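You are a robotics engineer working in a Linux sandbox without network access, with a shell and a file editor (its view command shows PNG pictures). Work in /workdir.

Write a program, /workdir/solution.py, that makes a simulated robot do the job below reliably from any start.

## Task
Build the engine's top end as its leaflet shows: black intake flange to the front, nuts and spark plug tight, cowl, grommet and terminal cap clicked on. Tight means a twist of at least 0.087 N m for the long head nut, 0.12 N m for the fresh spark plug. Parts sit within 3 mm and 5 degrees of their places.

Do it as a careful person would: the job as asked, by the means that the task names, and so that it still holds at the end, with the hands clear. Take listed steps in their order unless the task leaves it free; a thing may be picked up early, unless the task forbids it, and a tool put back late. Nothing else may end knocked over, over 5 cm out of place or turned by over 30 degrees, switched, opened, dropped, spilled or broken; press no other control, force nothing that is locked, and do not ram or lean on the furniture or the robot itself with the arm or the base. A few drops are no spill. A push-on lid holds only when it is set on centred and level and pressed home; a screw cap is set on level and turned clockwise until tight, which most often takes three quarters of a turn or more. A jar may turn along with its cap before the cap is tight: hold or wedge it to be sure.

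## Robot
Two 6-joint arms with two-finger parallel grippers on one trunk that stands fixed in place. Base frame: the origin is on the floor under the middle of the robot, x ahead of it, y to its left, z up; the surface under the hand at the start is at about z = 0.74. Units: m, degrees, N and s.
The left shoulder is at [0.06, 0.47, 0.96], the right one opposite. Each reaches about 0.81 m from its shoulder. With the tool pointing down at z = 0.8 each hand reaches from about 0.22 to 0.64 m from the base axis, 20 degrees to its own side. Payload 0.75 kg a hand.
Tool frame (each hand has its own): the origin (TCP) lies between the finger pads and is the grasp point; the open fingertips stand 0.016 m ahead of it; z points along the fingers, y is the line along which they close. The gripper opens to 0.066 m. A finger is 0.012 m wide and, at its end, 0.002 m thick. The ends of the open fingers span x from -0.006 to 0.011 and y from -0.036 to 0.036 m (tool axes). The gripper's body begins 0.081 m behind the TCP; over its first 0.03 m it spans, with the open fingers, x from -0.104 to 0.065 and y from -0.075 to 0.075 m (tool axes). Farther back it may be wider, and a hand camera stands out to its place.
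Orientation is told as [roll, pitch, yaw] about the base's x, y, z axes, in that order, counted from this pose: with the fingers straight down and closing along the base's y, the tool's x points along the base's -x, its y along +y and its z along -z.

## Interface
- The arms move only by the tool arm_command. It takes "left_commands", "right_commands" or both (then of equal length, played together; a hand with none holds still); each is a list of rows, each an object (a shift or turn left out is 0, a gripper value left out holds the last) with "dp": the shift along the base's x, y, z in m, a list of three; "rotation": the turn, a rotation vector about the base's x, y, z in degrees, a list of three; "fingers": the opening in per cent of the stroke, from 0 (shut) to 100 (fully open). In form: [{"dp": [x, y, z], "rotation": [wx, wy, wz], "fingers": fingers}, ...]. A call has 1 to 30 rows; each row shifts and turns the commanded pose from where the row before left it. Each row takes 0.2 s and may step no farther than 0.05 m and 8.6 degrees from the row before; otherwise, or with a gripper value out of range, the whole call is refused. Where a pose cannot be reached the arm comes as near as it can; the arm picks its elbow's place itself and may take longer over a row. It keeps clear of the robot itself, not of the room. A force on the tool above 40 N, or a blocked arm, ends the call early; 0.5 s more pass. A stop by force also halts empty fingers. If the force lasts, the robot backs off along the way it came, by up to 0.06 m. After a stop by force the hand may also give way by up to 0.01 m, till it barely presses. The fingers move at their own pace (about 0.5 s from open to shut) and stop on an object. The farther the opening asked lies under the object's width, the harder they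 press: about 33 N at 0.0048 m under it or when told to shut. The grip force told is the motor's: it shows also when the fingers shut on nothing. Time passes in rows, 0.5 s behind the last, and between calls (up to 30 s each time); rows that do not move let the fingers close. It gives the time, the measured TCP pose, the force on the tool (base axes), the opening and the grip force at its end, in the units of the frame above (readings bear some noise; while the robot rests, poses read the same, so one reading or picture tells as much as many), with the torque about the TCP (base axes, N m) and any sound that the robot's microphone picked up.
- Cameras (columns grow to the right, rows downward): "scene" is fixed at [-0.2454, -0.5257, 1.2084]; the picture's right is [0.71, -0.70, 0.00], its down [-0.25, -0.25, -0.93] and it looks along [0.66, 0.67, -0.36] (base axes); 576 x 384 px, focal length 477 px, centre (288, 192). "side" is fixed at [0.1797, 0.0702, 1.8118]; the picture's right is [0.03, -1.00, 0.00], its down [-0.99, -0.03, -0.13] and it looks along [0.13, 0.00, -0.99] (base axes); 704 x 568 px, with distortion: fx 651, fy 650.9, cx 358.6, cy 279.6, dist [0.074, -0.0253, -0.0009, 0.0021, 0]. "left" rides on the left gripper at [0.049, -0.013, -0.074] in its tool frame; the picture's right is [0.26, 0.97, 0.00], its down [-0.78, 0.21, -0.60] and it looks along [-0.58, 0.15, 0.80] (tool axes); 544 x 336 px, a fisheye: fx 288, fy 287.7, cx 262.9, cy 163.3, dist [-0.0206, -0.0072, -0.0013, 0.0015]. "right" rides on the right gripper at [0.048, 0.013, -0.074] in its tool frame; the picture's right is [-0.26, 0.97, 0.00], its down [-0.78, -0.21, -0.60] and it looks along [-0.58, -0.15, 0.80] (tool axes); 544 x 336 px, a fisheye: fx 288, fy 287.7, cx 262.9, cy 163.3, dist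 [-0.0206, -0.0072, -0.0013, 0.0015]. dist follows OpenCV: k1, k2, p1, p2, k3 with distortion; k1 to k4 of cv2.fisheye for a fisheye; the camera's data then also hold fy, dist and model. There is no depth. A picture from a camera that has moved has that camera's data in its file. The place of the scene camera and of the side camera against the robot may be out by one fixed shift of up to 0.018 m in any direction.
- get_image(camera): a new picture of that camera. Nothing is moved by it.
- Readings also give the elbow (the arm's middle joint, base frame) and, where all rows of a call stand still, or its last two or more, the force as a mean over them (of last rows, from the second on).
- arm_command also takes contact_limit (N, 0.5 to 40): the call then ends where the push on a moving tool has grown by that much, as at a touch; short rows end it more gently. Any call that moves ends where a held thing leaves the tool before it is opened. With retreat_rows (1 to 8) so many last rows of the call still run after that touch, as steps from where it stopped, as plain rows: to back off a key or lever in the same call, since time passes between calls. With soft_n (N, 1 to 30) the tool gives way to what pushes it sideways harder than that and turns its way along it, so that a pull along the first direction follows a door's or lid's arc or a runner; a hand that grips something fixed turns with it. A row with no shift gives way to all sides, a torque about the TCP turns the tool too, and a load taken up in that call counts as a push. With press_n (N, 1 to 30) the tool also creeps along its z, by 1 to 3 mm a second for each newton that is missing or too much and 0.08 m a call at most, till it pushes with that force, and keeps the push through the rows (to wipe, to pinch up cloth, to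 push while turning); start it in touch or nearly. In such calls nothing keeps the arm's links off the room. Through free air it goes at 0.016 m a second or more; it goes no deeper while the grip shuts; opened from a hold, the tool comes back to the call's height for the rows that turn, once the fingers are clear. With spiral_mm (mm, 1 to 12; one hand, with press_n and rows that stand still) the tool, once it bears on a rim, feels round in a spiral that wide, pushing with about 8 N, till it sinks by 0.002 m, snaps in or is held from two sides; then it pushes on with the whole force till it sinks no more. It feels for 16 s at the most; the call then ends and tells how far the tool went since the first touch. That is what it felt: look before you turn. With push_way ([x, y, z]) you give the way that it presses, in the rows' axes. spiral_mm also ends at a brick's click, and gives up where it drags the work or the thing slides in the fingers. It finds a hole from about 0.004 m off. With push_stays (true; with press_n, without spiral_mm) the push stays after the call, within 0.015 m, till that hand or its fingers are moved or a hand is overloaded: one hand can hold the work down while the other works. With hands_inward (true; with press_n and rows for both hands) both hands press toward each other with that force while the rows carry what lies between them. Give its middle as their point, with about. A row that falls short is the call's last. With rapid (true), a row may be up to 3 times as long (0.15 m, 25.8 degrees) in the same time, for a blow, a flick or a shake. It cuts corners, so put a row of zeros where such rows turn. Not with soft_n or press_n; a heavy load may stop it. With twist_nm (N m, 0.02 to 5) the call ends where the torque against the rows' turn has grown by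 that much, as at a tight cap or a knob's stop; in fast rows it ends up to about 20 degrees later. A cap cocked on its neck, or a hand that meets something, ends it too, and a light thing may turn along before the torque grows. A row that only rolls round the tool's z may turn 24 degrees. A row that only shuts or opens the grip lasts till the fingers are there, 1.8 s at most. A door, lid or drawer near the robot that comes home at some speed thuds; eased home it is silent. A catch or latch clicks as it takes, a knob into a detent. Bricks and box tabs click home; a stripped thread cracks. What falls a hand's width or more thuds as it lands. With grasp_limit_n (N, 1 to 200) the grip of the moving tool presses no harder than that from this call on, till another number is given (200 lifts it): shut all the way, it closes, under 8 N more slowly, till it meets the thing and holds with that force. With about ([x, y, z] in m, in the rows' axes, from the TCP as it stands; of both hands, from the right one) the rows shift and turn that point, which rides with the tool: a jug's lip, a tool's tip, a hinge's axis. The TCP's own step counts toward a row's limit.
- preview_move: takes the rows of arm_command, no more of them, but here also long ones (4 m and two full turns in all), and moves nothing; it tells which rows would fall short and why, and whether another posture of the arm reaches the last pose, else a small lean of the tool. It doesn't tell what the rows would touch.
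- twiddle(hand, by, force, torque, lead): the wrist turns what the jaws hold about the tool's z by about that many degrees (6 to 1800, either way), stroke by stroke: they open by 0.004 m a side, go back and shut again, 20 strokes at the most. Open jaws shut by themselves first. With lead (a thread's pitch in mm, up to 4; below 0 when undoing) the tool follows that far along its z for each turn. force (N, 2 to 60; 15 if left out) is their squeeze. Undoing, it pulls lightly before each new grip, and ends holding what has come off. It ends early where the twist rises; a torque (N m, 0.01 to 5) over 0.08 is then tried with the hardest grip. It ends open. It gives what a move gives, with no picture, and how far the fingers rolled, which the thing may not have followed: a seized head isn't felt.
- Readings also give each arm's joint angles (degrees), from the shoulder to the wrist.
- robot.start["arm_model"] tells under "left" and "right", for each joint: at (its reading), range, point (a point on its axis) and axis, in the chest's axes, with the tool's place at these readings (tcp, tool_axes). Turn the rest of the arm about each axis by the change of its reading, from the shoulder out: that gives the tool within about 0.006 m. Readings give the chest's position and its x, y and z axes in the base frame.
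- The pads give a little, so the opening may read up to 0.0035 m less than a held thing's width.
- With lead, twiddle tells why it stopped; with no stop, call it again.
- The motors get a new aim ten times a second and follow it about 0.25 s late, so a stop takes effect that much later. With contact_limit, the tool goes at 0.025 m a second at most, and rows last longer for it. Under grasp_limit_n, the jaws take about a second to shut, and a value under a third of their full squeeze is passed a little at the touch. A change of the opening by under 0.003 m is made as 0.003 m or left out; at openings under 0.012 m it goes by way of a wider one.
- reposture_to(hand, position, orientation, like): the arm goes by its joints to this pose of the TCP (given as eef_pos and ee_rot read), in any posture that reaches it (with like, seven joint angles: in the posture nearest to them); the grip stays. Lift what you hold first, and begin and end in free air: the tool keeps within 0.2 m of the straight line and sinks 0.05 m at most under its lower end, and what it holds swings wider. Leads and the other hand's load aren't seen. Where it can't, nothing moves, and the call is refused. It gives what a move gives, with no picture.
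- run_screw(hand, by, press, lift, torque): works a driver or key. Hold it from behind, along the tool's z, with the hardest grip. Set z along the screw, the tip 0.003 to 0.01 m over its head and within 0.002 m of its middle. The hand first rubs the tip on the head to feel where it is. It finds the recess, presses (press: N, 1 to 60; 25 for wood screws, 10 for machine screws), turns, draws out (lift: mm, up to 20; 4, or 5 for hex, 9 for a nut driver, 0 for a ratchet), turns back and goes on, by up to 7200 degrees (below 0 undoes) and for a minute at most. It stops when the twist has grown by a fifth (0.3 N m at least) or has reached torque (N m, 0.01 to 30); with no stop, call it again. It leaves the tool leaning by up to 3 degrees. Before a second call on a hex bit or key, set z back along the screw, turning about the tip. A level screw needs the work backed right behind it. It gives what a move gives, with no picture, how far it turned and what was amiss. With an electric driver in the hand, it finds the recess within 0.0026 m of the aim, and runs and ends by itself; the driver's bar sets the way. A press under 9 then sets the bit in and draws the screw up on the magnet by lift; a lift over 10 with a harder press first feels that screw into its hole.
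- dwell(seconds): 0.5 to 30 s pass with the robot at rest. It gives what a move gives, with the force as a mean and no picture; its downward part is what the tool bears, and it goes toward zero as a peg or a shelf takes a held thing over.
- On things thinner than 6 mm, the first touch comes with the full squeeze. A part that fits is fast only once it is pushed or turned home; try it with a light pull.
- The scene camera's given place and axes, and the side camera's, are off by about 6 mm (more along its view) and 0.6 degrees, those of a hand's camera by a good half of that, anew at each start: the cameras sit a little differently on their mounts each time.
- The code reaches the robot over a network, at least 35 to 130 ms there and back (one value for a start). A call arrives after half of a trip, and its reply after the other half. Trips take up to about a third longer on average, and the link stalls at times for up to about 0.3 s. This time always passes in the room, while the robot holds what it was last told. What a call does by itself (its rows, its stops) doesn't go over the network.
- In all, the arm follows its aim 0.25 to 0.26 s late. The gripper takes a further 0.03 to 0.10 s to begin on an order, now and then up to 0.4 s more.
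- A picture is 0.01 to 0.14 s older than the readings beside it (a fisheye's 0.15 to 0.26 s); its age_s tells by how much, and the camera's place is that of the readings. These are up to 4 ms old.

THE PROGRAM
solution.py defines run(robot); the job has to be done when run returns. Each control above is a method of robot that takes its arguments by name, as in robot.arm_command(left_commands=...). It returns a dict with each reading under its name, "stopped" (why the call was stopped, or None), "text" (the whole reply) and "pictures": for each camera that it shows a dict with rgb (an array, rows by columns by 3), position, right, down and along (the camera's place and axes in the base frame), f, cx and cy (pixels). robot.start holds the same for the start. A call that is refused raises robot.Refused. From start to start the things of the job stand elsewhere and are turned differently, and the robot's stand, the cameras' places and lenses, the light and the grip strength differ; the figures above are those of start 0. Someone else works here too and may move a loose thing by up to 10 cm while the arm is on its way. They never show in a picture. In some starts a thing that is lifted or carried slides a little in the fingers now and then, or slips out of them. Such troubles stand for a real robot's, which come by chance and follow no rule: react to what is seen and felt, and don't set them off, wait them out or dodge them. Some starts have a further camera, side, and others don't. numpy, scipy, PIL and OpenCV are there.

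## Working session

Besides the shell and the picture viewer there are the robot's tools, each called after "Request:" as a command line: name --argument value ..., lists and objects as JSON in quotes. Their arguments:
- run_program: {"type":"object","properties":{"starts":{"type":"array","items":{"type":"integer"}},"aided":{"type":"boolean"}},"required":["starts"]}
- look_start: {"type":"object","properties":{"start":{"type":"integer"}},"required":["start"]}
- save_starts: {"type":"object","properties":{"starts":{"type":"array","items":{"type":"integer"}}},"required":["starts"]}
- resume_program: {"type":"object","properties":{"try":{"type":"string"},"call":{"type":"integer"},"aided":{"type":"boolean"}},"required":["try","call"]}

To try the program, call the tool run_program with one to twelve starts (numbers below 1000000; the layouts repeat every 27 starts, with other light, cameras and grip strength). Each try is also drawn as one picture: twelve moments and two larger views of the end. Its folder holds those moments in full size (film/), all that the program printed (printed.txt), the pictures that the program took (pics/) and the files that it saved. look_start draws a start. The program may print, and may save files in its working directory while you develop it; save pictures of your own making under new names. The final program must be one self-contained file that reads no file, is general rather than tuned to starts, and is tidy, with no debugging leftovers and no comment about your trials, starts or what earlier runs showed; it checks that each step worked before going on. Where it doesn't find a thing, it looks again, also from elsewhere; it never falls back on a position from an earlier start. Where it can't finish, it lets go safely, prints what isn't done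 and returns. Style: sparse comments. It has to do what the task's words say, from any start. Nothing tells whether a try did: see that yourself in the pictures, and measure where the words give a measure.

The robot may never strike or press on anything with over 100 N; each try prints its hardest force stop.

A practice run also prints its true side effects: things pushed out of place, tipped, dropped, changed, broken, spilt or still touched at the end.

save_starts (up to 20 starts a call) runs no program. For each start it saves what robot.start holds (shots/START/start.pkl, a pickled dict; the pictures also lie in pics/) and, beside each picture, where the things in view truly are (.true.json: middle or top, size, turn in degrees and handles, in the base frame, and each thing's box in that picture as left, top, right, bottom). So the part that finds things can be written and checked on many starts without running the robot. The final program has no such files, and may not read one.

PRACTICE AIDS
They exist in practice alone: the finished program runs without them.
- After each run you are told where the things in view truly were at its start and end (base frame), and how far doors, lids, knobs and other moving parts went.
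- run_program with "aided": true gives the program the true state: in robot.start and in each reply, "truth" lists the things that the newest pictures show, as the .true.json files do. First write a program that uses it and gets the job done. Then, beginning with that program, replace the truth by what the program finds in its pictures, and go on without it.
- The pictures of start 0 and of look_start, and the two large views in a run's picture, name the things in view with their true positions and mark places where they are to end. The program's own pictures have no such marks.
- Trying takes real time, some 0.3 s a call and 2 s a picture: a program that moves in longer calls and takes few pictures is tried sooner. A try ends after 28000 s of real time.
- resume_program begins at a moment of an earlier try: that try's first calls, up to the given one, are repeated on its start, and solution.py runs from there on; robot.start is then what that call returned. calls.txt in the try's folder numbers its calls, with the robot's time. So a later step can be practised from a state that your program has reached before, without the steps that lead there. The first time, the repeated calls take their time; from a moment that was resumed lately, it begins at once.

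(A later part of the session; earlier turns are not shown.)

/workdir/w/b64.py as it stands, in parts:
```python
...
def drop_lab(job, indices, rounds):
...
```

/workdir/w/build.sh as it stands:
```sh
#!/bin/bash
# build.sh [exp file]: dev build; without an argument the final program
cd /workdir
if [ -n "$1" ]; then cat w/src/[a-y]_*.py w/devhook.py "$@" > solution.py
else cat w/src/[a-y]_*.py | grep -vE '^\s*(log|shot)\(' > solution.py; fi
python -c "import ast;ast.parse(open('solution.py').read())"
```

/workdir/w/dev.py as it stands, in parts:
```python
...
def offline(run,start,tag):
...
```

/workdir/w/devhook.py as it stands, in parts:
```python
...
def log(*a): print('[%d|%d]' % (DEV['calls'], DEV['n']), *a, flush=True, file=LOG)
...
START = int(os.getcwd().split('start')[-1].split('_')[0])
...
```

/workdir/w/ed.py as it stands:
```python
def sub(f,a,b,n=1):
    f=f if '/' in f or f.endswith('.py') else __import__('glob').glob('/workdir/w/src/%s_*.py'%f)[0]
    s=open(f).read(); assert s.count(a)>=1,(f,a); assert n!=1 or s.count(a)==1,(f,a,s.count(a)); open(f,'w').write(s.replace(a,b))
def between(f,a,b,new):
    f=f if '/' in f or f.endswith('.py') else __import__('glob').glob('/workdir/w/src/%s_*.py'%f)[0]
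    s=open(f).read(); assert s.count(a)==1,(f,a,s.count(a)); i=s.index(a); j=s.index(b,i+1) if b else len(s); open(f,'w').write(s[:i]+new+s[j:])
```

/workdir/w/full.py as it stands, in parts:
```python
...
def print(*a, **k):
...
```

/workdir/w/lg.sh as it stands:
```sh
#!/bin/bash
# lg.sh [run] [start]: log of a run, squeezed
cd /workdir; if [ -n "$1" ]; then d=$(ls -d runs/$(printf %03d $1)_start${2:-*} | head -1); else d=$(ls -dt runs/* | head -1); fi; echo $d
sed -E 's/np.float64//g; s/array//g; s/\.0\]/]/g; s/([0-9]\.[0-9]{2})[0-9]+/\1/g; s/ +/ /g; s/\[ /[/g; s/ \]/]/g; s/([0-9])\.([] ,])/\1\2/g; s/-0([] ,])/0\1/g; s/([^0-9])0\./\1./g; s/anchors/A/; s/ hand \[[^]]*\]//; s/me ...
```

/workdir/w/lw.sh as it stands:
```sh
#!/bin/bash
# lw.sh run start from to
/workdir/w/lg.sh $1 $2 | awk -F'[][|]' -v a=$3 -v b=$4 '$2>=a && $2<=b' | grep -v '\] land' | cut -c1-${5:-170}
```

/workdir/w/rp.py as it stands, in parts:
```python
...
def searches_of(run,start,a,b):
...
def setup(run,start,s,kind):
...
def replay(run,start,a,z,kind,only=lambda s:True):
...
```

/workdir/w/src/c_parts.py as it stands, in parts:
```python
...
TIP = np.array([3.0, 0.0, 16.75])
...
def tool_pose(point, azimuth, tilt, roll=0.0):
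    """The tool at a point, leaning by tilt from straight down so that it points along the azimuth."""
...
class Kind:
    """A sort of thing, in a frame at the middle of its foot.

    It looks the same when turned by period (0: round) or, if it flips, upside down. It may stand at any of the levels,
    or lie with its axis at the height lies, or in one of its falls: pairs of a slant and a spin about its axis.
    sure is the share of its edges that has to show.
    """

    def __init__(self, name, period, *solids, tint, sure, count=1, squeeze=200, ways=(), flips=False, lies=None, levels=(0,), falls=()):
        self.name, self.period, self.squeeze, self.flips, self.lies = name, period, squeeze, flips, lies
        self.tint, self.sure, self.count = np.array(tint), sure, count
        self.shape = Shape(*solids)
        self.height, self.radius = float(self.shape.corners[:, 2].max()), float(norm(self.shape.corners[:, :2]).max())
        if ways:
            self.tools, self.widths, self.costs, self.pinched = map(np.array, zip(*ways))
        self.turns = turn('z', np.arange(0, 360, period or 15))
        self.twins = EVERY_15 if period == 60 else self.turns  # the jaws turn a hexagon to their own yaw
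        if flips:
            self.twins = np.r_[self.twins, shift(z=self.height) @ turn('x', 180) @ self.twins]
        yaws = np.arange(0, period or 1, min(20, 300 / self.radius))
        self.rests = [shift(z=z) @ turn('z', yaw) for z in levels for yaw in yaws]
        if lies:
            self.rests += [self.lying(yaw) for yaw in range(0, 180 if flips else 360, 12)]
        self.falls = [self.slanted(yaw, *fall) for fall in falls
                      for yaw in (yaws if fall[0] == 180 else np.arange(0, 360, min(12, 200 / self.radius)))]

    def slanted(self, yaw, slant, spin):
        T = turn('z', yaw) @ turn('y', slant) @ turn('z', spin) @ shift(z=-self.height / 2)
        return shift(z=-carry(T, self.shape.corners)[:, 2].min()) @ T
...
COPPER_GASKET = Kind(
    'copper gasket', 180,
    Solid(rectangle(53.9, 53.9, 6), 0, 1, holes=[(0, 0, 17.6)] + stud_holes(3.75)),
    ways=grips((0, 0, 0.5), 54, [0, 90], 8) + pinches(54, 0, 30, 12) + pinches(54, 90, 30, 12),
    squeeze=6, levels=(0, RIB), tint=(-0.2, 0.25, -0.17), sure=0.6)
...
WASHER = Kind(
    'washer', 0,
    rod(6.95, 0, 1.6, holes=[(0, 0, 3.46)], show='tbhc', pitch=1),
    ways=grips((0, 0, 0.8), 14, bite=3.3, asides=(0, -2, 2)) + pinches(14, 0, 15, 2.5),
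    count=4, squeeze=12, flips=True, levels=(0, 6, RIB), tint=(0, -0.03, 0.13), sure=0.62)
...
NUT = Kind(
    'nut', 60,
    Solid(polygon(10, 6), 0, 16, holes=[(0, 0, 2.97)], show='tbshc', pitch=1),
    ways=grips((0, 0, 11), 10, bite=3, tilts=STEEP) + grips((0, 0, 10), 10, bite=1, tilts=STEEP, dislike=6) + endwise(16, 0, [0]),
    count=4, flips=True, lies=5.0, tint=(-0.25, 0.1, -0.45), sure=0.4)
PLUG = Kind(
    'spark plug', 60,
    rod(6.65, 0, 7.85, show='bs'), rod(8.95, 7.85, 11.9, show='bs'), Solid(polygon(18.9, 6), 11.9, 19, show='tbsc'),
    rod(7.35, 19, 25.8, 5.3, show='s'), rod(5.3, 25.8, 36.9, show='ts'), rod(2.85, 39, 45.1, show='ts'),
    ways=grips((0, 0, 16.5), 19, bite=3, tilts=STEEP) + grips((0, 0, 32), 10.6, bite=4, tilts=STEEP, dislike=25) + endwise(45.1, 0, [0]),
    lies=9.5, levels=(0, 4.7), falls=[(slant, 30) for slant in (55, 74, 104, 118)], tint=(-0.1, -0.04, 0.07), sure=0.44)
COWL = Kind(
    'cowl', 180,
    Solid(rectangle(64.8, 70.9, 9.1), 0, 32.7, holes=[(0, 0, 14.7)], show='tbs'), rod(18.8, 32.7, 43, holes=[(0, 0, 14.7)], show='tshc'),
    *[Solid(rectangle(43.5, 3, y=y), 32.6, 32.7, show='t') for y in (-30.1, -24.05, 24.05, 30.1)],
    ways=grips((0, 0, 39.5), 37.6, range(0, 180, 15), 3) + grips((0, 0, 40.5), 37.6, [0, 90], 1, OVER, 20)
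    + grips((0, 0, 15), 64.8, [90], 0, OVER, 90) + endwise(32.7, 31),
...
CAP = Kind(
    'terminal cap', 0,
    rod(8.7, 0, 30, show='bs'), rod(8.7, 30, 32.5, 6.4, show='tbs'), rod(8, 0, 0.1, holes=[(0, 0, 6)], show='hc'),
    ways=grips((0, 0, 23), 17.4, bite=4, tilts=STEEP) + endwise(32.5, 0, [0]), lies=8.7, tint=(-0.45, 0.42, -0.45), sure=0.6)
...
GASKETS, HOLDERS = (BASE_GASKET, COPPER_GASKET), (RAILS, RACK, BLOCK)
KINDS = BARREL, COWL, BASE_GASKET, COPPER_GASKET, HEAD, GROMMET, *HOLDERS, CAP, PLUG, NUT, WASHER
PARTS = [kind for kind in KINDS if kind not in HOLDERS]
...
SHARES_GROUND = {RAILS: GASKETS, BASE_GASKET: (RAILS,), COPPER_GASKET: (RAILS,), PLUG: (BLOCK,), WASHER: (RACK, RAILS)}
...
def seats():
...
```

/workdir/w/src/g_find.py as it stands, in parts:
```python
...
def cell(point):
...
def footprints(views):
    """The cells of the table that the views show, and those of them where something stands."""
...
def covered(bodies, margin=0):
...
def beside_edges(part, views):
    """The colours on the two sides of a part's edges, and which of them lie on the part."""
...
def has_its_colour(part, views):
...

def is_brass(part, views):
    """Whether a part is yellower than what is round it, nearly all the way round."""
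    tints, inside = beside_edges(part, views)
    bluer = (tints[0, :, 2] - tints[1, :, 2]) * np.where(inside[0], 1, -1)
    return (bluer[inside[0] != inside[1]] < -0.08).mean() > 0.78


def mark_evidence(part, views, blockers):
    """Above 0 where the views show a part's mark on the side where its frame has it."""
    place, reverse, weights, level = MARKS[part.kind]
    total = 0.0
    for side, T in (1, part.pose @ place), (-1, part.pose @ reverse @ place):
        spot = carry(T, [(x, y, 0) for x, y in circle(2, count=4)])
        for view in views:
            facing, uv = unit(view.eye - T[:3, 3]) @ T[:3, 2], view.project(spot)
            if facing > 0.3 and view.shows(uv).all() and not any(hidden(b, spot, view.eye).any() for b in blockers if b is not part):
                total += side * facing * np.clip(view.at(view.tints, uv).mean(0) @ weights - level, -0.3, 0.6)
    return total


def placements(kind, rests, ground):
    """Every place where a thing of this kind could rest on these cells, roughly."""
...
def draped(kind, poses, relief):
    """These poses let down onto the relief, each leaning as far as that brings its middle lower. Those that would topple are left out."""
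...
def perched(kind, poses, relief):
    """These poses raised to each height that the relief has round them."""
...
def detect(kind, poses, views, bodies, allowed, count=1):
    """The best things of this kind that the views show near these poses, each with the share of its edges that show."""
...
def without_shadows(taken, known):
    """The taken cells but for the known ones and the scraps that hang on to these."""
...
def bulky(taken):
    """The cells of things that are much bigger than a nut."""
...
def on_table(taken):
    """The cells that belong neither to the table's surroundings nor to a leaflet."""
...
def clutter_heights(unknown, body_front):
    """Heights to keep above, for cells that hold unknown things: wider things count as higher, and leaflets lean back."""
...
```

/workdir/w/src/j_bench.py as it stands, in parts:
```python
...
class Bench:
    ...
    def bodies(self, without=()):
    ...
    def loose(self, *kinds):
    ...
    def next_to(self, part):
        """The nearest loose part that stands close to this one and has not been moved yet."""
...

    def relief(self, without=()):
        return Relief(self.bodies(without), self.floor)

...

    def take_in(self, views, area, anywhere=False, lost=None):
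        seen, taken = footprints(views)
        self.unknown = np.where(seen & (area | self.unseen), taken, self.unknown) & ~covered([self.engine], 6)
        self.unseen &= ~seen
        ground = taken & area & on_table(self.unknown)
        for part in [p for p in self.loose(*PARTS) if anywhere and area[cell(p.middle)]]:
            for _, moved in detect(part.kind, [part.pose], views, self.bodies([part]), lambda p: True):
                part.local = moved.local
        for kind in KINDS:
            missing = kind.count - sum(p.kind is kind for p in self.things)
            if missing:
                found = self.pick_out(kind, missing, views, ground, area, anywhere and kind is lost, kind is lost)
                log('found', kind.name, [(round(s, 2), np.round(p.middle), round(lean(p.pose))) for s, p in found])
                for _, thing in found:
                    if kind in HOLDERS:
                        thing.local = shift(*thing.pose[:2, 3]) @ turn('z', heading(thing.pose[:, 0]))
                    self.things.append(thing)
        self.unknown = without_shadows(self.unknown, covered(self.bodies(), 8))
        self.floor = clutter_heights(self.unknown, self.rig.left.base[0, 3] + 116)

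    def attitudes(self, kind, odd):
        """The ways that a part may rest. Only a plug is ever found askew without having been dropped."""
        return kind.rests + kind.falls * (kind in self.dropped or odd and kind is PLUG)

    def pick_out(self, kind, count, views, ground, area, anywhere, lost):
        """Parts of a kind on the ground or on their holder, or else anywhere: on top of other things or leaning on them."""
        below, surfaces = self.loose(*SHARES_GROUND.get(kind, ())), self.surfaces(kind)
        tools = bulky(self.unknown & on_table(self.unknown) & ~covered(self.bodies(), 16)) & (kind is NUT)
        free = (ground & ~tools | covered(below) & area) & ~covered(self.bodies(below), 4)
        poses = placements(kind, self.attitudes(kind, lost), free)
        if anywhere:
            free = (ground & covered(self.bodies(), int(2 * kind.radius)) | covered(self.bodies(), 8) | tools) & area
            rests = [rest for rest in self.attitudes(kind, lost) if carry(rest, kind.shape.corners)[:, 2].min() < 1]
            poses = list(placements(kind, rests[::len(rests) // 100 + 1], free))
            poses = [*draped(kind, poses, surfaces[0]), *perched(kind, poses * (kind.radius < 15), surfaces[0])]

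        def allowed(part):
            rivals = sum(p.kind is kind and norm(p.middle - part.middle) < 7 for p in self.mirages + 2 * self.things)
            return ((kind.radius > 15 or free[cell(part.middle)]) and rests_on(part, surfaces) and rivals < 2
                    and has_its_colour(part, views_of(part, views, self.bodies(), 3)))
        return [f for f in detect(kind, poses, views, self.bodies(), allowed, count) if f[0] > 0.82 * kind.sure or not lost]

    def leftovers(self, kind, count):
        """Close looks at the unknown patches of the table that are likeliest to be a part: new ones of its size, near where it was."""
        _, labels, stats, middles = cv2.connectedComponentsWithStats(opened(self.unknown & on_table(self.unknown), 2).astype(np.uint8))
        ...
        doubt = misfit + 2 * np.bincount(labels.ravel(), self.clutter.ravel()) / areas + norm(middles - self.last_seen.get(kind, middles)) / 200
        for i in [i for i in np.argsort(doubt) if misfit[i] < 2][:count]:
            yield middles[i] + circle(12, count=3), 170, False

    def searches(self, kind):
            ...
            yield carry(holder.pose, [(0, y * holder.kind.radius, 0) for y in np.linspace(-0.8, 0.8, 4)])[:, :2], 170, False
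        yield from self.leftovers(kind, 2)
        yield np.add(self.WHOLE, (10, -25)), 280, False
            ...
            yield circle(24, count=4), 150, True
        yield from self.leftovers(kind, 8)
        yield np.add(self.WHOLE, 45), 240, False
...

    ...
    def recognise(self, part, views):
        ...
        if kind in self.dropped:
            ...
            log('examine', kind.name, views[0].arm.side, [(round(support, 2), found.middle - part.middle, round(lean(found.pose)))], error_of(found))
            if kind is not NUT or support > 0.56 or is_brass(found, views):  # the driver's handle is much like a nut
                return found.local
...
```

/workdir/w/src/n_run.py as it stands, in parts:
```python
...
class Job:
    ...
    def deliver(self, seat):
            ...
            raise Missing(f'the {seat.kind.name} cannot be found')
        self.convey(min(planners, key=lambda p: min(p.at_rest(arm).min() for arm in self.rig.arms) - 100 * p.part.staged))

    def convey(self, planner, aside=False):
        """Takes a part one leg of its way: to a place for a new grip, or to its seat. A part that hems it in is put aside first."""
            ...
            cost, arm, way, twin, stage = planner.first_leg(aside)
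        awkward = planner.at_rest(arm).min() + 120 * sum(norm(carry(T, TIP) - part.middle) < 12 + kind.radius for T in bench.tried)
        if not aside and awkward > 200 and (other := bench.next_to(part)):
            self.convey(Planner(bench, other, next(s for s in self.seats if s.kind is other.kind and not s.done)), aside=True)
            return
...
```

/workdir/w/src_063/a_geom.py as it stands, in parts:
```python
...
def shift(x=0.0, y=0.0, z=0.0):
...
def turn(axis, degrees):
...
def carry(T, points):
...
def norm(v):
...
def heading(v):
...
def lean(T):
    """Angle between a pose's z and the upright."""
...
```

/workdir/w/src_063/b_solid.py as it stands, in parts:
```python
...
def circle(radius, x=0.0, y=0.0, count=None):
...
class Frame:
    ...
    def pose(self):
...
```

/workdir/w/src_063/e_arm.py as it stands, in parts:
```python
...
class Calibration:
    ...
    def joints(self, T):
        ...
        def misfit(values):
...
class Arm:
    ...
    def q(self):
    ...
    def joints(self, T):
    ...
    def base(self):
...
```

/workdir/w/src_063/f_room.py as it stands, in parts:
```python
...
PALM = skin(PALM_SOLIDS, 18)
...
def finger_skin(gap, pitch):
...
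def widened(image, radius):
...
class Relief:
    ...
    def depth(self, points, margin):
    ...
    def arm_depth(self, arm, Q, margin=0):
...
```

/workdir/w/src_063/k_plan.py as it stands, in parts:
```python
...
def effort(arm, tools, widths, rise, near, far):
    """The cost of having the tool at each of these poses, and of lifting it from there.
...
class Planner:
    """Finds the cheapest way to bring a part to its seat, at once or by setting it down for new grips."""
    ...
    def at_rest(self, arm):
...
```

```bash
cd /workdir; cat > /tmp/t.py <<'EOF'
exec(open('/workdir/w/rp.py').read())
b=offline(64,619,'c832'); p=b.loose(CAP)[0]; pl=Planner(b,p,b.seats[15]); near=pl.clear; K=CAP
for arm in b.rig.arms:
    c=pl.at_rest(arm); tools=(p.pose@K.twins)[:,None]@K.tools
    for ways in (K.widths<20),(K.widths>20):
        cc=np.where(ways,c,np.inf); i,w=np.unravel_index(cc.argmin(),cc.shape); T=tools[i,w]; Q=arm.calibration.joints(T)
        print(arm.side,cc.min(),np.isfinite(cc).sum(),T[:3,2],T[:3,0],'fing',near.depth(carry(T,finger_skin(round(K.widths[w])+7,4)),0),'palm',near.depth(carry(T,PALM),4),near.arm_depth(arm,Q))
# free poses of the hand at that point
for arm in b.rig.arms:
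    az,ti,ro=np.meshgrid(np.arange(0,360,20),np.arange(0,70,10),np.arange(0,360,15),indexing='ij')
    T=tool_pose(p.middle,az.ravel(),ti.ravel(),ro.ravel())@shift(*[0,0,4]-TIP)
    c=effort(arm,T,np.full(len(T),17.4),40,near,near)
    for i in np.argsort(c)[:8]: print(arm.side,round(c[i]) if np.isfinite(c[i]) else c[i],az.flat[i],ti.flat[i],ro.flat[i],'closing',T[i,:3,1],'dot %.2f'%(T[i,:3,1]@p.pose[:3,2]))
EOF
time python /tmp/t.py
```

```text
left 57270.34214662877 35 [ 0.26 -0.54 -0.8 ] [ 0.54  0.77 -0.34] fing 73.34817797521552 palm 61.831825616745164 105.69718168495054
left 85327.10582297794 25 [ 0.54 -0.22 -0.81] [ 0.75 -0.33  0.58] fing 63.77375603132268 palm 97.86516183279633 112.02996088027375
right 3574.5621002240737 51 [ 0.36  0.85 -0.4 ] [-0.16 -0.36 -0.92] fing 3.693818194416016 palm 26.89999045926246 31.04706132112782
right inf 0 [-0.6  -0.56  0.57] [ 0.08 -0.75 -0.65] fing 70.42840568738661 palm 401.02830154538896 74.20640568071634
left 50981 300 40 300 closing [ 0.76 -0.32  0.56] dot -0.01
left 53401 300 40 30 closing [ 0.56  0.76 -0.32] dot -0.92
left 54355 300 40 45 closing [ 0.34  0.82 -0.45] dot -0.89
left 63541 300 40 60 closing [ 0.1   0.82 -0.56] dot -0.79
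left 65938 300 40 180 closing [-0.87 -0.5  -0.  ] dot 0.80
left 67714 300 40 120 closing [-0.76  0.32 -0.56] dot 0.01
left 69176 300 40 330 closing [0.94 0.1  0.32] dot -0.47
left 71969 300 40 315 closing [ 0.88 -0.12  0.45] dot -0.25
right 171 60 40 255 closing [0.59 0.51 0.62] dot -0.71
right 185 60 40 240 closing [0.76 0.32 0.56] dot -0.61
right 269 60 50 240 closing [0.71 0.23 0.66] dot -0.50
right 460 60 50 255 closing [0.53 0.41 0.74] dot -0.59
right 1027 60 40 270 closing [0.38 0.66 0.64] dot -0.77
right 1051 60 50 270 closing [0.32 0.56 0.77] dot -0.65
right 2779 60 40 285 closing [0.15 0.77 0.62] dot -0.77
right 2929 60 50 285 closing [0.09 0.67 0.74] dot -0.66
real	0m0.498s
user	0m0.602s
sys	0m0.056s
```

```bash
cd /workdir; w/lw.sh 64 622 690 1115 120 | grep -E 'search|cowl' | cut -c1-70 | paste - - | head -20; python w/cv.py 64 622 112-262x5:-98,-306,30,70
```

```text
[693|112] DROP cowl [-3 -215 79] 40	[713|115] found cowl []
[816|129] found cowl []	[845|132] === deliver 13 cowl t=1146 real 1376
[864|136] found cowl []	[864|136] search 3 (170, False) [-113 -291]
[877|139] found cowl []	[877|139] search 3 (170, False) [-150 73]
[892|142] found cowl []	[892|142] search 18 (280, False) [-20 5]
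[960|158] found cowl []	[960|158] search 6 (230, True) [-3 -202]
[985|164] found cowl []	[985|164] search 4 (150, True) [0 0]
[1007|168] found cowl []	[1007|168] search 3 (170, False) [-113 -295]
[1020|171] found cowl []	[1020|171] search 3 (170, False) [-154 36]
[1035|174] found cowl []	[1035|174] search 3 (170, False) [-138 468]
[1048|177] found cowl []	[1048|177] search 3 (170, False) [-10 430]
[1061|180] found cowl []	[1061|180] search 3 (170, False) [-44 558]
[1074|183] found cowl []	[1074|183] search 3 (170, False) [362 194]
[1087|186] found cowl []	[1087|186] search 3 (170, False) [0 627]
[1100|189] found cowl []	[1100|189] search 3 (170, False) [60 541]
[1113|192] found cowl []	[1113|192] STOPPED the cowl cannot be found
```

View /workdir/w/m.png

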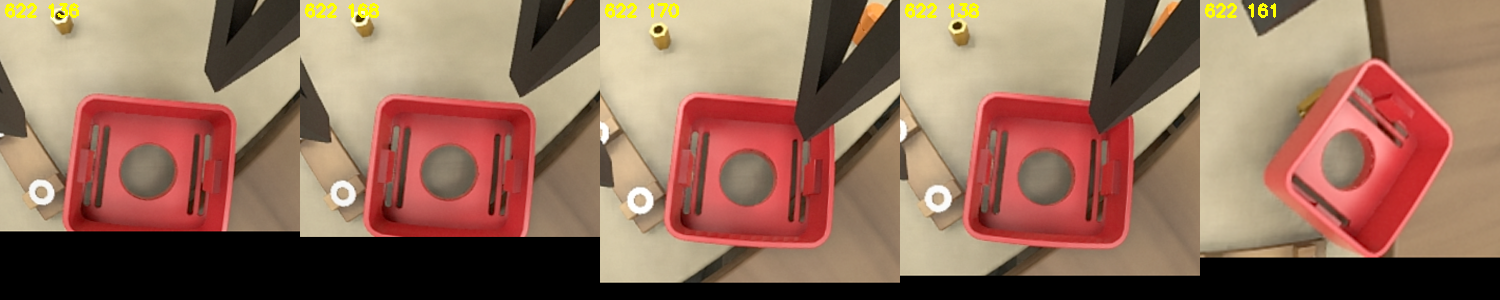

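```bash
cd /workdir; cat > /tmp/t.py <<'EOF'
exec(open('/workdir/w/rp.py').read())
for s in searches_of(64,622,860,865)+searches_of(64,622,890,895):
    b,V,area=setup(64,622,s,COWL)
    seen,taken=footprints(V); u=np.where(seen & area, taken, b.unknown); g=taken&area&on_table(u); i,j=cell(np.array([-105,-300])); cb=covered(b.bodies(),4)
    for r in range(i-24,i+24,4): print(''.join('#' if cb[r,c] else 'G' if g[r,c] else 'o' if taken[r,c] else '.' for c in range(j-30,j+30,2)))
    f=detect(COWL,[shift(x,y)@r for r in COWL.falls if lean(r)>170 for x in (-115,-100) for y in (-315,-300)],V,b.bodies(),lambda p:True); print(f and (f[0][0],f[0][1].middle,lean(f[0][1].pose),has_its_colour(f[0][1],V[:3])))
EOF
time python /tmp/t.py
```

```text
oooooo....ooo#################
oooooo..ooooo#################
ooooooooooooooooooo...........
oooooooooooooooooooGG.........
oooooooooooooooooooGGGGG......
oooooooooooooooooooGGGGGGG....
oooooooooooooooooooGGGGGGG....
oooooooooooo####oooGGGGG......
ooooooooooo#######oGGG........
ooooooooooo#######oGG.........
ooooooooooooooooooo...........
oooooooooooooooooo............
(np.float64(0.8003952569169961), array([-104.16, -314.49,   21.05]), np.float64(179.20412781253242), np.True_)
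oooooo.......#################
oooooo...oooo#################
ooooooooooooooooo.............
oooooooooooooooooo............
ooooooooooooooooooooo.........
oooooooooooooooooooooG........
oooooooooooooooooooooGGG......
oooooooooooo####oooooG........
ooooooooooo#######oo..........
ooooooooooo#######oo..........
oooooooooooooooooo............
ooooooooooooooooo.............
(np.float64(0.9146825396825397), array([-103.55, -314.76,   20.83]), np.float64(179.38044770299638), np.False_)
real	0m1.815s
user	0m2.380s
sys	0m0.088s
```

```bash
cd /workdir/w; cat > e3.py <<'EOF'
from ed import *
between('j','    def take_in(','    def attitudes(','''    def take_in(self, views, area, anywhere=False, lost=None):
        seen, taken = footprints(views)
        self.unknown = np.where(seen & (area | self.unseen), taken, self.unknown) & ~covered([self.engine], 6)
        self.unseen &= ~seen
        for part in [p for p in self.loose(*PARTS) if anywhere and area[cell(p.middle)]]:
            for _, moved in detect(part.kind, [part.pose], views, self.bodies([part]), lambda p: True):
                part.local = moved.local
        for kind in KINDS:
            missing = kind.count - sum(p.kind is kind for p in self.things)
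            if missing:
                places = self.odd_places if anywhere and kind is lost else self.usual_places
                found = self.pick_out(kind, missing, views, *places(kind, taken, area, kind is lost), kind is lost)
                log('found', kind.name, [(round(s, 2), np.round(p.middle), round(lean(p.pose))) for s, p in found])
                for _, thing in found:
                    if kind in HOLDERS:
                        thing.local = shift(*thing.pose[:2, 3]) @ turn('z', heading(thing.pose[:, 0]))
                    self.things.append(thing)
        self.unknown = without_shadows(self.unknown, covered(self.bodies(), 8))
        self.floor = clutter_heights(self.unknown, self.rig.left.base[0, 3] + 116)

''')
between('j','    def pick_out(','        def allowed(part):','''    def usual_places(self, kind, taken, area, lost):
        """The cells and the poses in which a part may rest on the table or on its holder."""
        below, table = self.loose(*SHARES_GROUND.get(kind, ())), on_table(self.unknown)
        tools = bulky(self.unknown & table & ~covered(self.bodies(), 16)) & (kind is NUT)
        free = (taken & table & ~tools | covered(below)) & area & ~covered(self.bodies(below), 4)
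        return free, placements(kind, self.attitudes(kind, lost), free)

    def odd_places(self, kind, taken, area, lost):
        """The same for a part that lies on other things, leans on them or hangs over the table's edge."""
        ground = taken & area & (widened((~self.unknown).astype(np.uint8), int(kind.radius) + 3) > 0)
        free, surface = ground | covered(self.bodies(), 8) & area, self.surfaces(kind)[0]
        rests = [rest for rest in self.attitudes(kind, lost) if carry(rest, kind.shape.corners)[:, 2].min() < 1]
        level = list(placements(kind, rests[::len(rests) // 100 + 1], free))
        return free, [*draped(kind, level, surface), *perched(kind, level * (kind.radius < 15), surface),
                      *placements(kind, kind.props, ground & ~covered(self.bodies()))]

    def pick_out(self, kind, count, views, free, poses, lost):
        """The parts of a kind that the views show near these poses."""
        surfaces = self.surfaces(kind)

''')
sub('c','''                      for yaw in (yaws if fall[0] == 180 else np.arange(0, 360, min(12, 200 / self.radius)))]
''','''                      for yaw in (yaws if fall[0] == 180 else np.arange(0, 360, min(12, 200 / self.radius)))]
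        self.props = [self.slanted(yaw, slant, spin) for slant in (20, 35, 50) * (self.height < self.radius * 0.75)
                      for spin in range(0, period or 1, 90) for yaw in np.arange(0, 360, 300 / self.radius)]
''')
sub('c','''pairs of a slant and a spin about its axis.
    sure is''','''pairs of a slant and a spin about its axis.
    If flat, it may be propped on something. sure is''')
sub('j','''        for i in [i for i in np.argsort(doubt) if misfit[i] < 2][:count]:
            yield middles[i] + circle(12, count=3), 170, False''','''        for i in [i for i in np.argsort(doubt) if misfit[i] < 2 and norm(middles[i] - self.WHOLE).min() < 150][:count]:
            yield middles[i] + circle(12, count=3), 165 + kind.radius, anywhere''')
sub('j','def leftovers(self, kind, count):','def leftovers(self, kind, count, anywhere):')
sub('j','self.leftovers(kind, 2)','self.leftovers(kind, 2, False)')
sub('j','self.leftovers(kind, 8)','self.leftovers(kind, 6, kind in self.last_seen)')
between('g','def is_brass(','def mark_evidence(','''def is_a_nut(part, views, support):
    """Wood and the driver's handle have edges much like a nut's. A nut is yellow, and more so than what is round it."""
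    tints, inside = beside_edges(part, views)
    bluer = (tints[0, :, 2] - tints[1, :, 2]) * np.where(inside[0], 1, -1)
    return np.median(tints[inside, 2]) < -0.24 and (support > 0.56 or (bluer[inside[0] != inside[1]] < -0.08).mean() > 0.78)


''')
sub('j','''or support > 0.56 or is_brass(found, views):  # the driver's handle is much like a nut''','''or is_a_nut(found, views, support):''')
sub('j','''    def relief(self, without=()):''','''    def tries_at(self, part):
        """How often the fingers have come down at this part's place for the present seat."""
        return sum(norm(carry(T, TIP) - part.middle) < 12 + part.kind.radius for T in self.tried)

    def relief(self, without=()):''')
between('n','        awkward = ','            self.convey(Planner(bench, other','''        if not aside and planner.at_rest(arm).min() + 120 * bench.tries_at(part) > 200 and (other := bench.next_to(part)):
''')
sub('n','''        self.convey(min(planners, key=lambda p: min(p.at_rest(arm).min() for arm in self.rig.arms) - 100 * p.part.staged))''','''        self.convey(min(planners, key=lambda p: min(p.at_rest(arm).min() for arm in self.rig.arms)
                        + 60 * self.bench.tries_at(p.part) - 100 * p.part.staged))''')
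EOF
python e3.py; cd ..; cat > /tmp/t.py <<'EOF'
exec(open('/workdir/w/rp.py').read())
if sys.argv[1]=='0':
    print([(k.name,len(k.props)) for k in KINDS])
    replay(64,622,950,970,COWL); replay(64,621,1322,1584,COPPER_GASKET,lambda s:s[4] and s[2]==6);replay(64,617,450,600,NUT,lambda s:s[4])
else:
    replay(64,618,1968,2130,NUT,lambda s:s[4]); replay(64,620,300,590,PLUG,lambda s:s[4] and s[2]==6); replay(64,611,447,709,WASHER,lambda s:s[4] and s[2]==6); replay(64,613,1780,1970,WASHER,lambda s:s[4] and s[2]==6)
EOF
export OMP_NUM_THREADS=1; time (python /tmp/t.py 0 > /tmp/o0 2>&1 & python /tmp/t.py 1; wait; cat /tmp/o0); w/lw.sh 64 613 1700 1970 140 | grep -v '\[\]'
```

```text
618 (2097,) (6, 230, True, array([-108., -130.])) found nut [(np.float64(0.68), array([-160., -283.,   11.]), 89), (np.float64(0.63), array([-109.,  -90.,    5.]), 87), (np.float64(0.63), array([-127.,  -90.,    5.]), 88)]
   11 s
620 (444,) (6, 230, True, array([ -17., -141.])) found spark plug [(np.float64(0.54), array([ -20., -144.,   39.]), 1)]
   47 s
611 (586,) (6, 230, True, array([-145., -168.])) found washer [(np.float64(0.55), array([-48., -38.,   5.]), 56)]
   3 s
613 (1914,) (6, 230, True, array([-151., -167.])) found washer [(np.float64(0.86), array([-151., -192.,    7.]), 6)]
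   3 s
[('barrel', 0), ('cowl', 0), ('base gasket', 282), ('copper gasket', 258), ('head', 294), ('grommet', 78), ('gasket rails', 594), ('washer rack', 588), ('plug block', 87), ('terminal cap', 0), ('spark plug', 0), ('nut', 0), ('washer', 27)]
622 (960,) (6, 230, True, array([  -3., -202.])) found cowl [(np.float64(0.51), array([-114., -306.,   36.]), 91)]
   4 s
621 (1438,) (6, 230, True, array([-88.,  87.])) found copper gasket [(np.float64(0.95), array([-92.,  91.,  17.]), 40)]
   6 s
617 (586,) (6, 230, True, array([-75., -55.])) found nut [(np.float64(0.61), array([-110.,    8.,    5.]), 90)]
   13 s
[1701|252] set down [0 -.3 .1 .3 .6 -1] F [-2 -3 2] miss [.3 .6 -1]
[1705|252] === deliver 4 washer t=2316 real 2755
[1705|252] plan washer right cost 26 direct 26 pick 26 way 16 w 14 end 0 tilt 36 
[1714|254] examine washer right [((.94), ([-.25, -.49, .6]), 5)] TRUE[-153 -158 16] err[-1.3 -.5 .4] tilt 0
[1714|254] plan washer right cost 18 direct 18 pick 18 way 16 w 14 end 0 tilt 36 
[1718|255] last look .57/82 [0 0 0 0 .8 .6] TRUE[-153 -158 16] err[-1.3 -.9 -.1] tilt 0
[1727|255] gap 13.3 for 14 force 11.8 miss [-.1 -.1 -.1]
[1730|255] CYCLE ok
[1732|255] DROP washer [-156 -197 65] 10
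[1737|255] === deliver 4 washer t=2357 real 2789
[1754|259] found washer [((.99), ([-146, -177, 7]), 2)]
[1754|259] plan washer right cost 67 direct 185 pick 17 way 63 w 14 end 0 tilt 0 stage [-155 -159 15] lean 0
[1763|261] examine washer right [((.96), ([-.95, -.21, -.13]), 3)] TRUE[-146 -177 7] err[-.9 -.5 -.3] tilt 0
[1763|261] plan washer right cost 67 direct 185 pick 17 way 63 w 14 end 0 tilt 0 stage [-155 -159 15] lean 0
[1767|262] last look .84/83 [0 0 0 .4 .2 0] TRUE[-146 -177 7] err[-1.1 -.7 -.3] tilt 0
[1777|262] gap 13.6 for 14 force 6.7 miss [-1.4 2 -.4]
[1780|262] TROUBLE the washer slipped from the fingers 
[1784|262] === deliver 4 washer t=2430 real 2874
[1801|266] search 4 (170, False) [-155 -225]
[1818|270] search 3 (170, False) [-112 -92]
[1831|273] search 3 (170, False) [30 -290]
[1844|276] search 18 (280, False) [-20 5]
[1914|292] search 6 (230, True) [-151 -167]
[1939|298] found washer [((.82), ([-151, -192, 7]), 6)]
[1939|298] plan washer right cost 85 direct 260 pick 35 way 63 w 14 end 0 tilt 0 stage [-155 -159 15] lean 0
[1948|300] examine washer right [((.79), ([-.28, .04, .04]), 8)] TRUE[-150 -192 8] err[-.9 .3 -.9] tilt 9
[1948|300] plan washer right cost 101 direct 316 pick 51 way 63 w 14 end 0 tilt 0 stage [-155 -159 15] lean 0
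[1952|301] last look .84/45 [0 0 0 .2 .1 0] TRUE[-150 -192 8] err[-1 .3 -1.3] tilt 9
[1965|301] gap 8.8 for 14 force 14.4 miss [.4 1.8 1.3]
[1968|301] TROUBLE the fingers missed the washer 
[1968|301] LATE
real	1m3.302s
user	1m26.572s
sys	0m0.148s
```

```bash
cd /workdir/w; python - <<'EOF'
from ed import *
sub('c','(self.height < self.radius * 0.75)','(self.radius > max(15, 1.3 * self.height))')
sub('c','If flat, it may be','If wide and flat, it may be')
EOF
cd ..; w/lg.sh 64 611 | grep -B5 -A4 ' STOP ' | grep -B5 -A4 force| cut -c1-150| tail -10; echo; w/lg.sh 64 616 | grep -B6 -A4 'STOP.*force' | cut -c1-150; echo;  w/lw.sh 64 618 680 820 150; w/lw.sh 64 621 540 660 150 | grep -v plan
```

```text
[1379|227] last look .84/83 [0 0 0 -.1 -.2 .3] TRUE[-158 -273 8] err[-.9 -.6 1.6] tilt 170
[1386|227] land 1 [.2 -.1 .1] [-.1 .3 .2] q2 111 lively 6.0 F [-3 -3 2]
[1389|227] land 0 [.1 -.1 .1] [.1 .4 -.1] q2 111 lively 6.0 F [-4 -2 1]
[1392|227] land 0 [-.4 0 .1] [.1 .4 .6] q2 111 lively 6.0 F [-5 -3 4]
[1395|227] land 0 [.4 .3 -.2] [-.1 .5 1.4] q2 111 lively 6.0 F [-4 -3 5]
[1397|227] STOP arm_command stopped in row 1 (right hand): the force on the tool passed its limit at 40 N (the readings are from after the stop); the 
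[1398|227] gap 14.1 for 14 force 6.1 miss [-1.7 1.6 -2.5]
[1407|227] land 1 [0 .6 .3] [.7 1.2 1.8] q2 95 lively 5.6 F [-4 -2 5]
[1407|227] set down [.2 0 .1 .7 1.2 .8] F [-4 -2 5] miss [.7 1.2 .8]
[1411|227] === deliver 4 washer t=1996 real 2378

[2054|254] === deliver 8 nut t=2601 real 2666
[2054|254] plan nut right cost 134 direct 1267 pick 46 way 80 w 10 end 1 tilt 60 stage [94 -104 0] lean 0
[2063|256] examine nut right [((.85), ([-.87, -.78, -.29]), 90)] TRUE[-138 -140 5] err[-.9 -.2 -.3] yaw -30 tilt 90
[2063|256] plan nut right cost 160 direct 1247 pick 71 way 80 w 10 end 1 tilt 60 stage [94 -104 0] lean 0
[2067|257] last look .83/142 [0 0 0 -.2 -.2 -.1] TRUE[-138 -140 5] err[-.8 0 -.6] yaw 30 tilt 90
[2075|257] land 1 [-.3 -.1 .2] [.3 .6 .5] q2 78 lively 5.1 F [-4 -3 1]
[2076|257] STOP arm_command stopped in row 1 (right hand): the force on the tool passed its limit at 40 N (the readings are from after the stop); the 
[2076|257] gap 9.3 for 10 force 28.9 miss [-.2 -.5 0]
[2084|258] M .91/93 A .00 grip [-.3 1.3 .7 .2 -.1 .3] at [95.5 -103.7 23.2] lean 1.3 gap 9.9 F [7 2 -4] TRUE[95 -104 32] err[.6 .5 -.8] yaw -1 tilt 0
[2087|258] land 0 [.2 -.3 -.2] [.2 .1 -.7] q2 60 lively 5.1 F [-6 -2 2]
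[2087|258] set down [0 .2 0 .2 .1 -.6] F [-6 -2 2] miss [.2 .1 -1.8]

[689|109] examine nut left [((.82), ([-.04, .2 , -.12]), 90)] TRUE[-9 -126 5] err[-.6 .7 0] yaw -30 tilt 90
[689|109] plan nut left cost 571 direct 571 pick 559 way 80 w 10 end 1 tilt 60 
[693|110] last look .96/84 [0 0 0 .1 .1 -.4] TRUE[-9 -126 5] err[-.7 .6 .4] yaw -30 tilt 90
[726|110] gap 17.7 for 10 force .0 miss [1.5 -2.2 6.7]
[730|110] TROUBLE the fingers missed the nut 
[730|110] === deliver 8 nut t=1030 real 978
[730|110] plan nut left cost 558 direct 558 pick 545 way 80 w 10 end 1 tilt 60 
[740|112] examine nut left [((.81), ([1.54, -1.23, -.3]), 90)] TRUE[-8 -127 5] err[-.2 .3 .1] yaw -29 tilt 90
[740|112] plan nut left cost 620 direct 620 pick 607 way 80 w 10 end 1 tilt 60 
[744|113] last look .90/140 [0 0 0 .2 .1 -.2] TRUE[-8 -127 5] err[-.5 .3 .4] yaw -29 tilt 90
[784|113] gap 17.5 for 10 force .1 miss [1.6 -2.5 6.9]
[788|113] TROUBLE the fingers missed the nut 
[788|113] === deliver 8 nut t=1102 real 1042
[788|113] plan nut left cost 626 direct 626 pick 614 way 80 w 10 end 1 tilt 60 
[797|115] examine nut left [((.79), ([4.61, -.87, -.44]), 90)] TRUE[-3 -128 5] err[-.9 .5 0] yaw -30 tilt 90
[797|115] plan nut right cost 674 direct 753 pick 361 way 37 w 10 end 1 tilt 84 stage [-107 -243 5] lean 90
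[808|117] examine nut right [((.74), ([.17, -.42, .09]), 90)] TRUE[-3 -128 5] err[-.7 .1 0] yaw -29 tilt 90
[808|117] plan nut right cost 660 direct 730 pick 400 way 84 w 10 end 1 tilt 84 stage [-107 -243 5] lean 90
[808|117] plan nut right cost 48 direct inf pick 10 way 28 w 10 end 1 tilt 30 stage [-126 -12 0] lean 0
[817|119] examine nut right [] TRUE[17 -107 8] err[-.6 -1.4 -.2] yaw -3 tilt 0
[817|119] TROUBLE the nut is no longer where it was 
[817|119] === deliver 8 nut t=1157 real 1107
[817|119] plan nut right cost 660 direct 730 pick 400 way 84 w 10 end 1 tilt 84 stage [-107 -243 5] lean 90
[545|106] examine copper gasket left [((.9), ([.13, .15, .69]), 21)] unseen
[549|107] last look .95/206 [0 0 0 0 0 -.2] unseen
[563|107] gap 36.7 for 54 force 2.0 miss [1.6 0 -2]
[567|107] TROUBLE the fingers missed the copper gasket 
[567|107] === deliver 2 copper gasket t=748 real 783
[576|109] examine copper gasket left [((.92), ([-6.39, .22, .12]), 21)] unseen
[580|110] last look .97/206 [0 0 0 .2 .1 0] unseen
[592|110] gap 38.5 for 54 force 1.1 miss [2 -.2 -2.3]
[596|110] TROUBLE the fingers missed the copper gasket 
[596|110] === deliver 2 copper gasket t=785 real 811
[605|112] examine copper gasket left [((.92), ([-5.89, .14, .02]), 20)] unseen
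[609|113] last look .95/204 [0 0 0 .1 -.1 0] unseen
[623|113] gap 39.6 for 54 force 1.2 miss [2 .6 -2.2]
[627|113] TROUBLE the fingers missed the copper gasket 
[627|113] === deliver 2 copper gasket t=823 real 841
[636|115] examine copper gasket left [((.93), ([-5.53, .35, .28]), 18)] unseen
[640|116] last look .95/204 [0 .1 0 -.1 0 0] unseen
[651|116] gap 53.6 for 54 force 3.3 miss [.6 .1 -1.7]
[652|116] STOP reposture_to stopped (left hand): the held thing left the tool; the commanded pose is now the Md one []
[652|116] TROUBLE the copper gasket slipped from the fingers 
[656|116] === deliver 2 copper gasket t=855 real 866
```

```bash
cd /workdir/w; cat > b65.py <<'EOF'

FIRST = 623
_at_rest = Planner.at_rest
def at_rest(self, arm):
    force = START - FIRST in (3, 6) and not self.part.staged and abs(self.part.pose[2, 2]) < 0.5
    return _at_rest(self, arm) + 190 * force * (self.kind.widths < self.kind.height - 1) + 0 * arm.q[0] - 150 * force * (self.kind.widths > self.kind.height - 1)
Planner.at_rest = at_rest
def SPECIAL(job):
    k = START - FIRST
    drop_lab(job, *[([4], 99), ([4], 99), ([8], 99), ([8], 99), ([8], 99), ([12], 99), ([12, 15], 2), ([15, 14], 4), ([0], 99), ([2], 99), ([13, 14], 4), ([3, 1], 5)][k])
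EOF
cd ..; w/build.sh w/full.py w/lab.py w/b64.py w/b65.py; python w/lint.py
```

```text
unused: ['TRACE', '_lower', 'attempt', 'run', 'shots', 'true_of']
unused local shot {'P', 'ims'}
unused local secure {'seat'}
unused local lower {'goal', 'seat', 'bench'}
```

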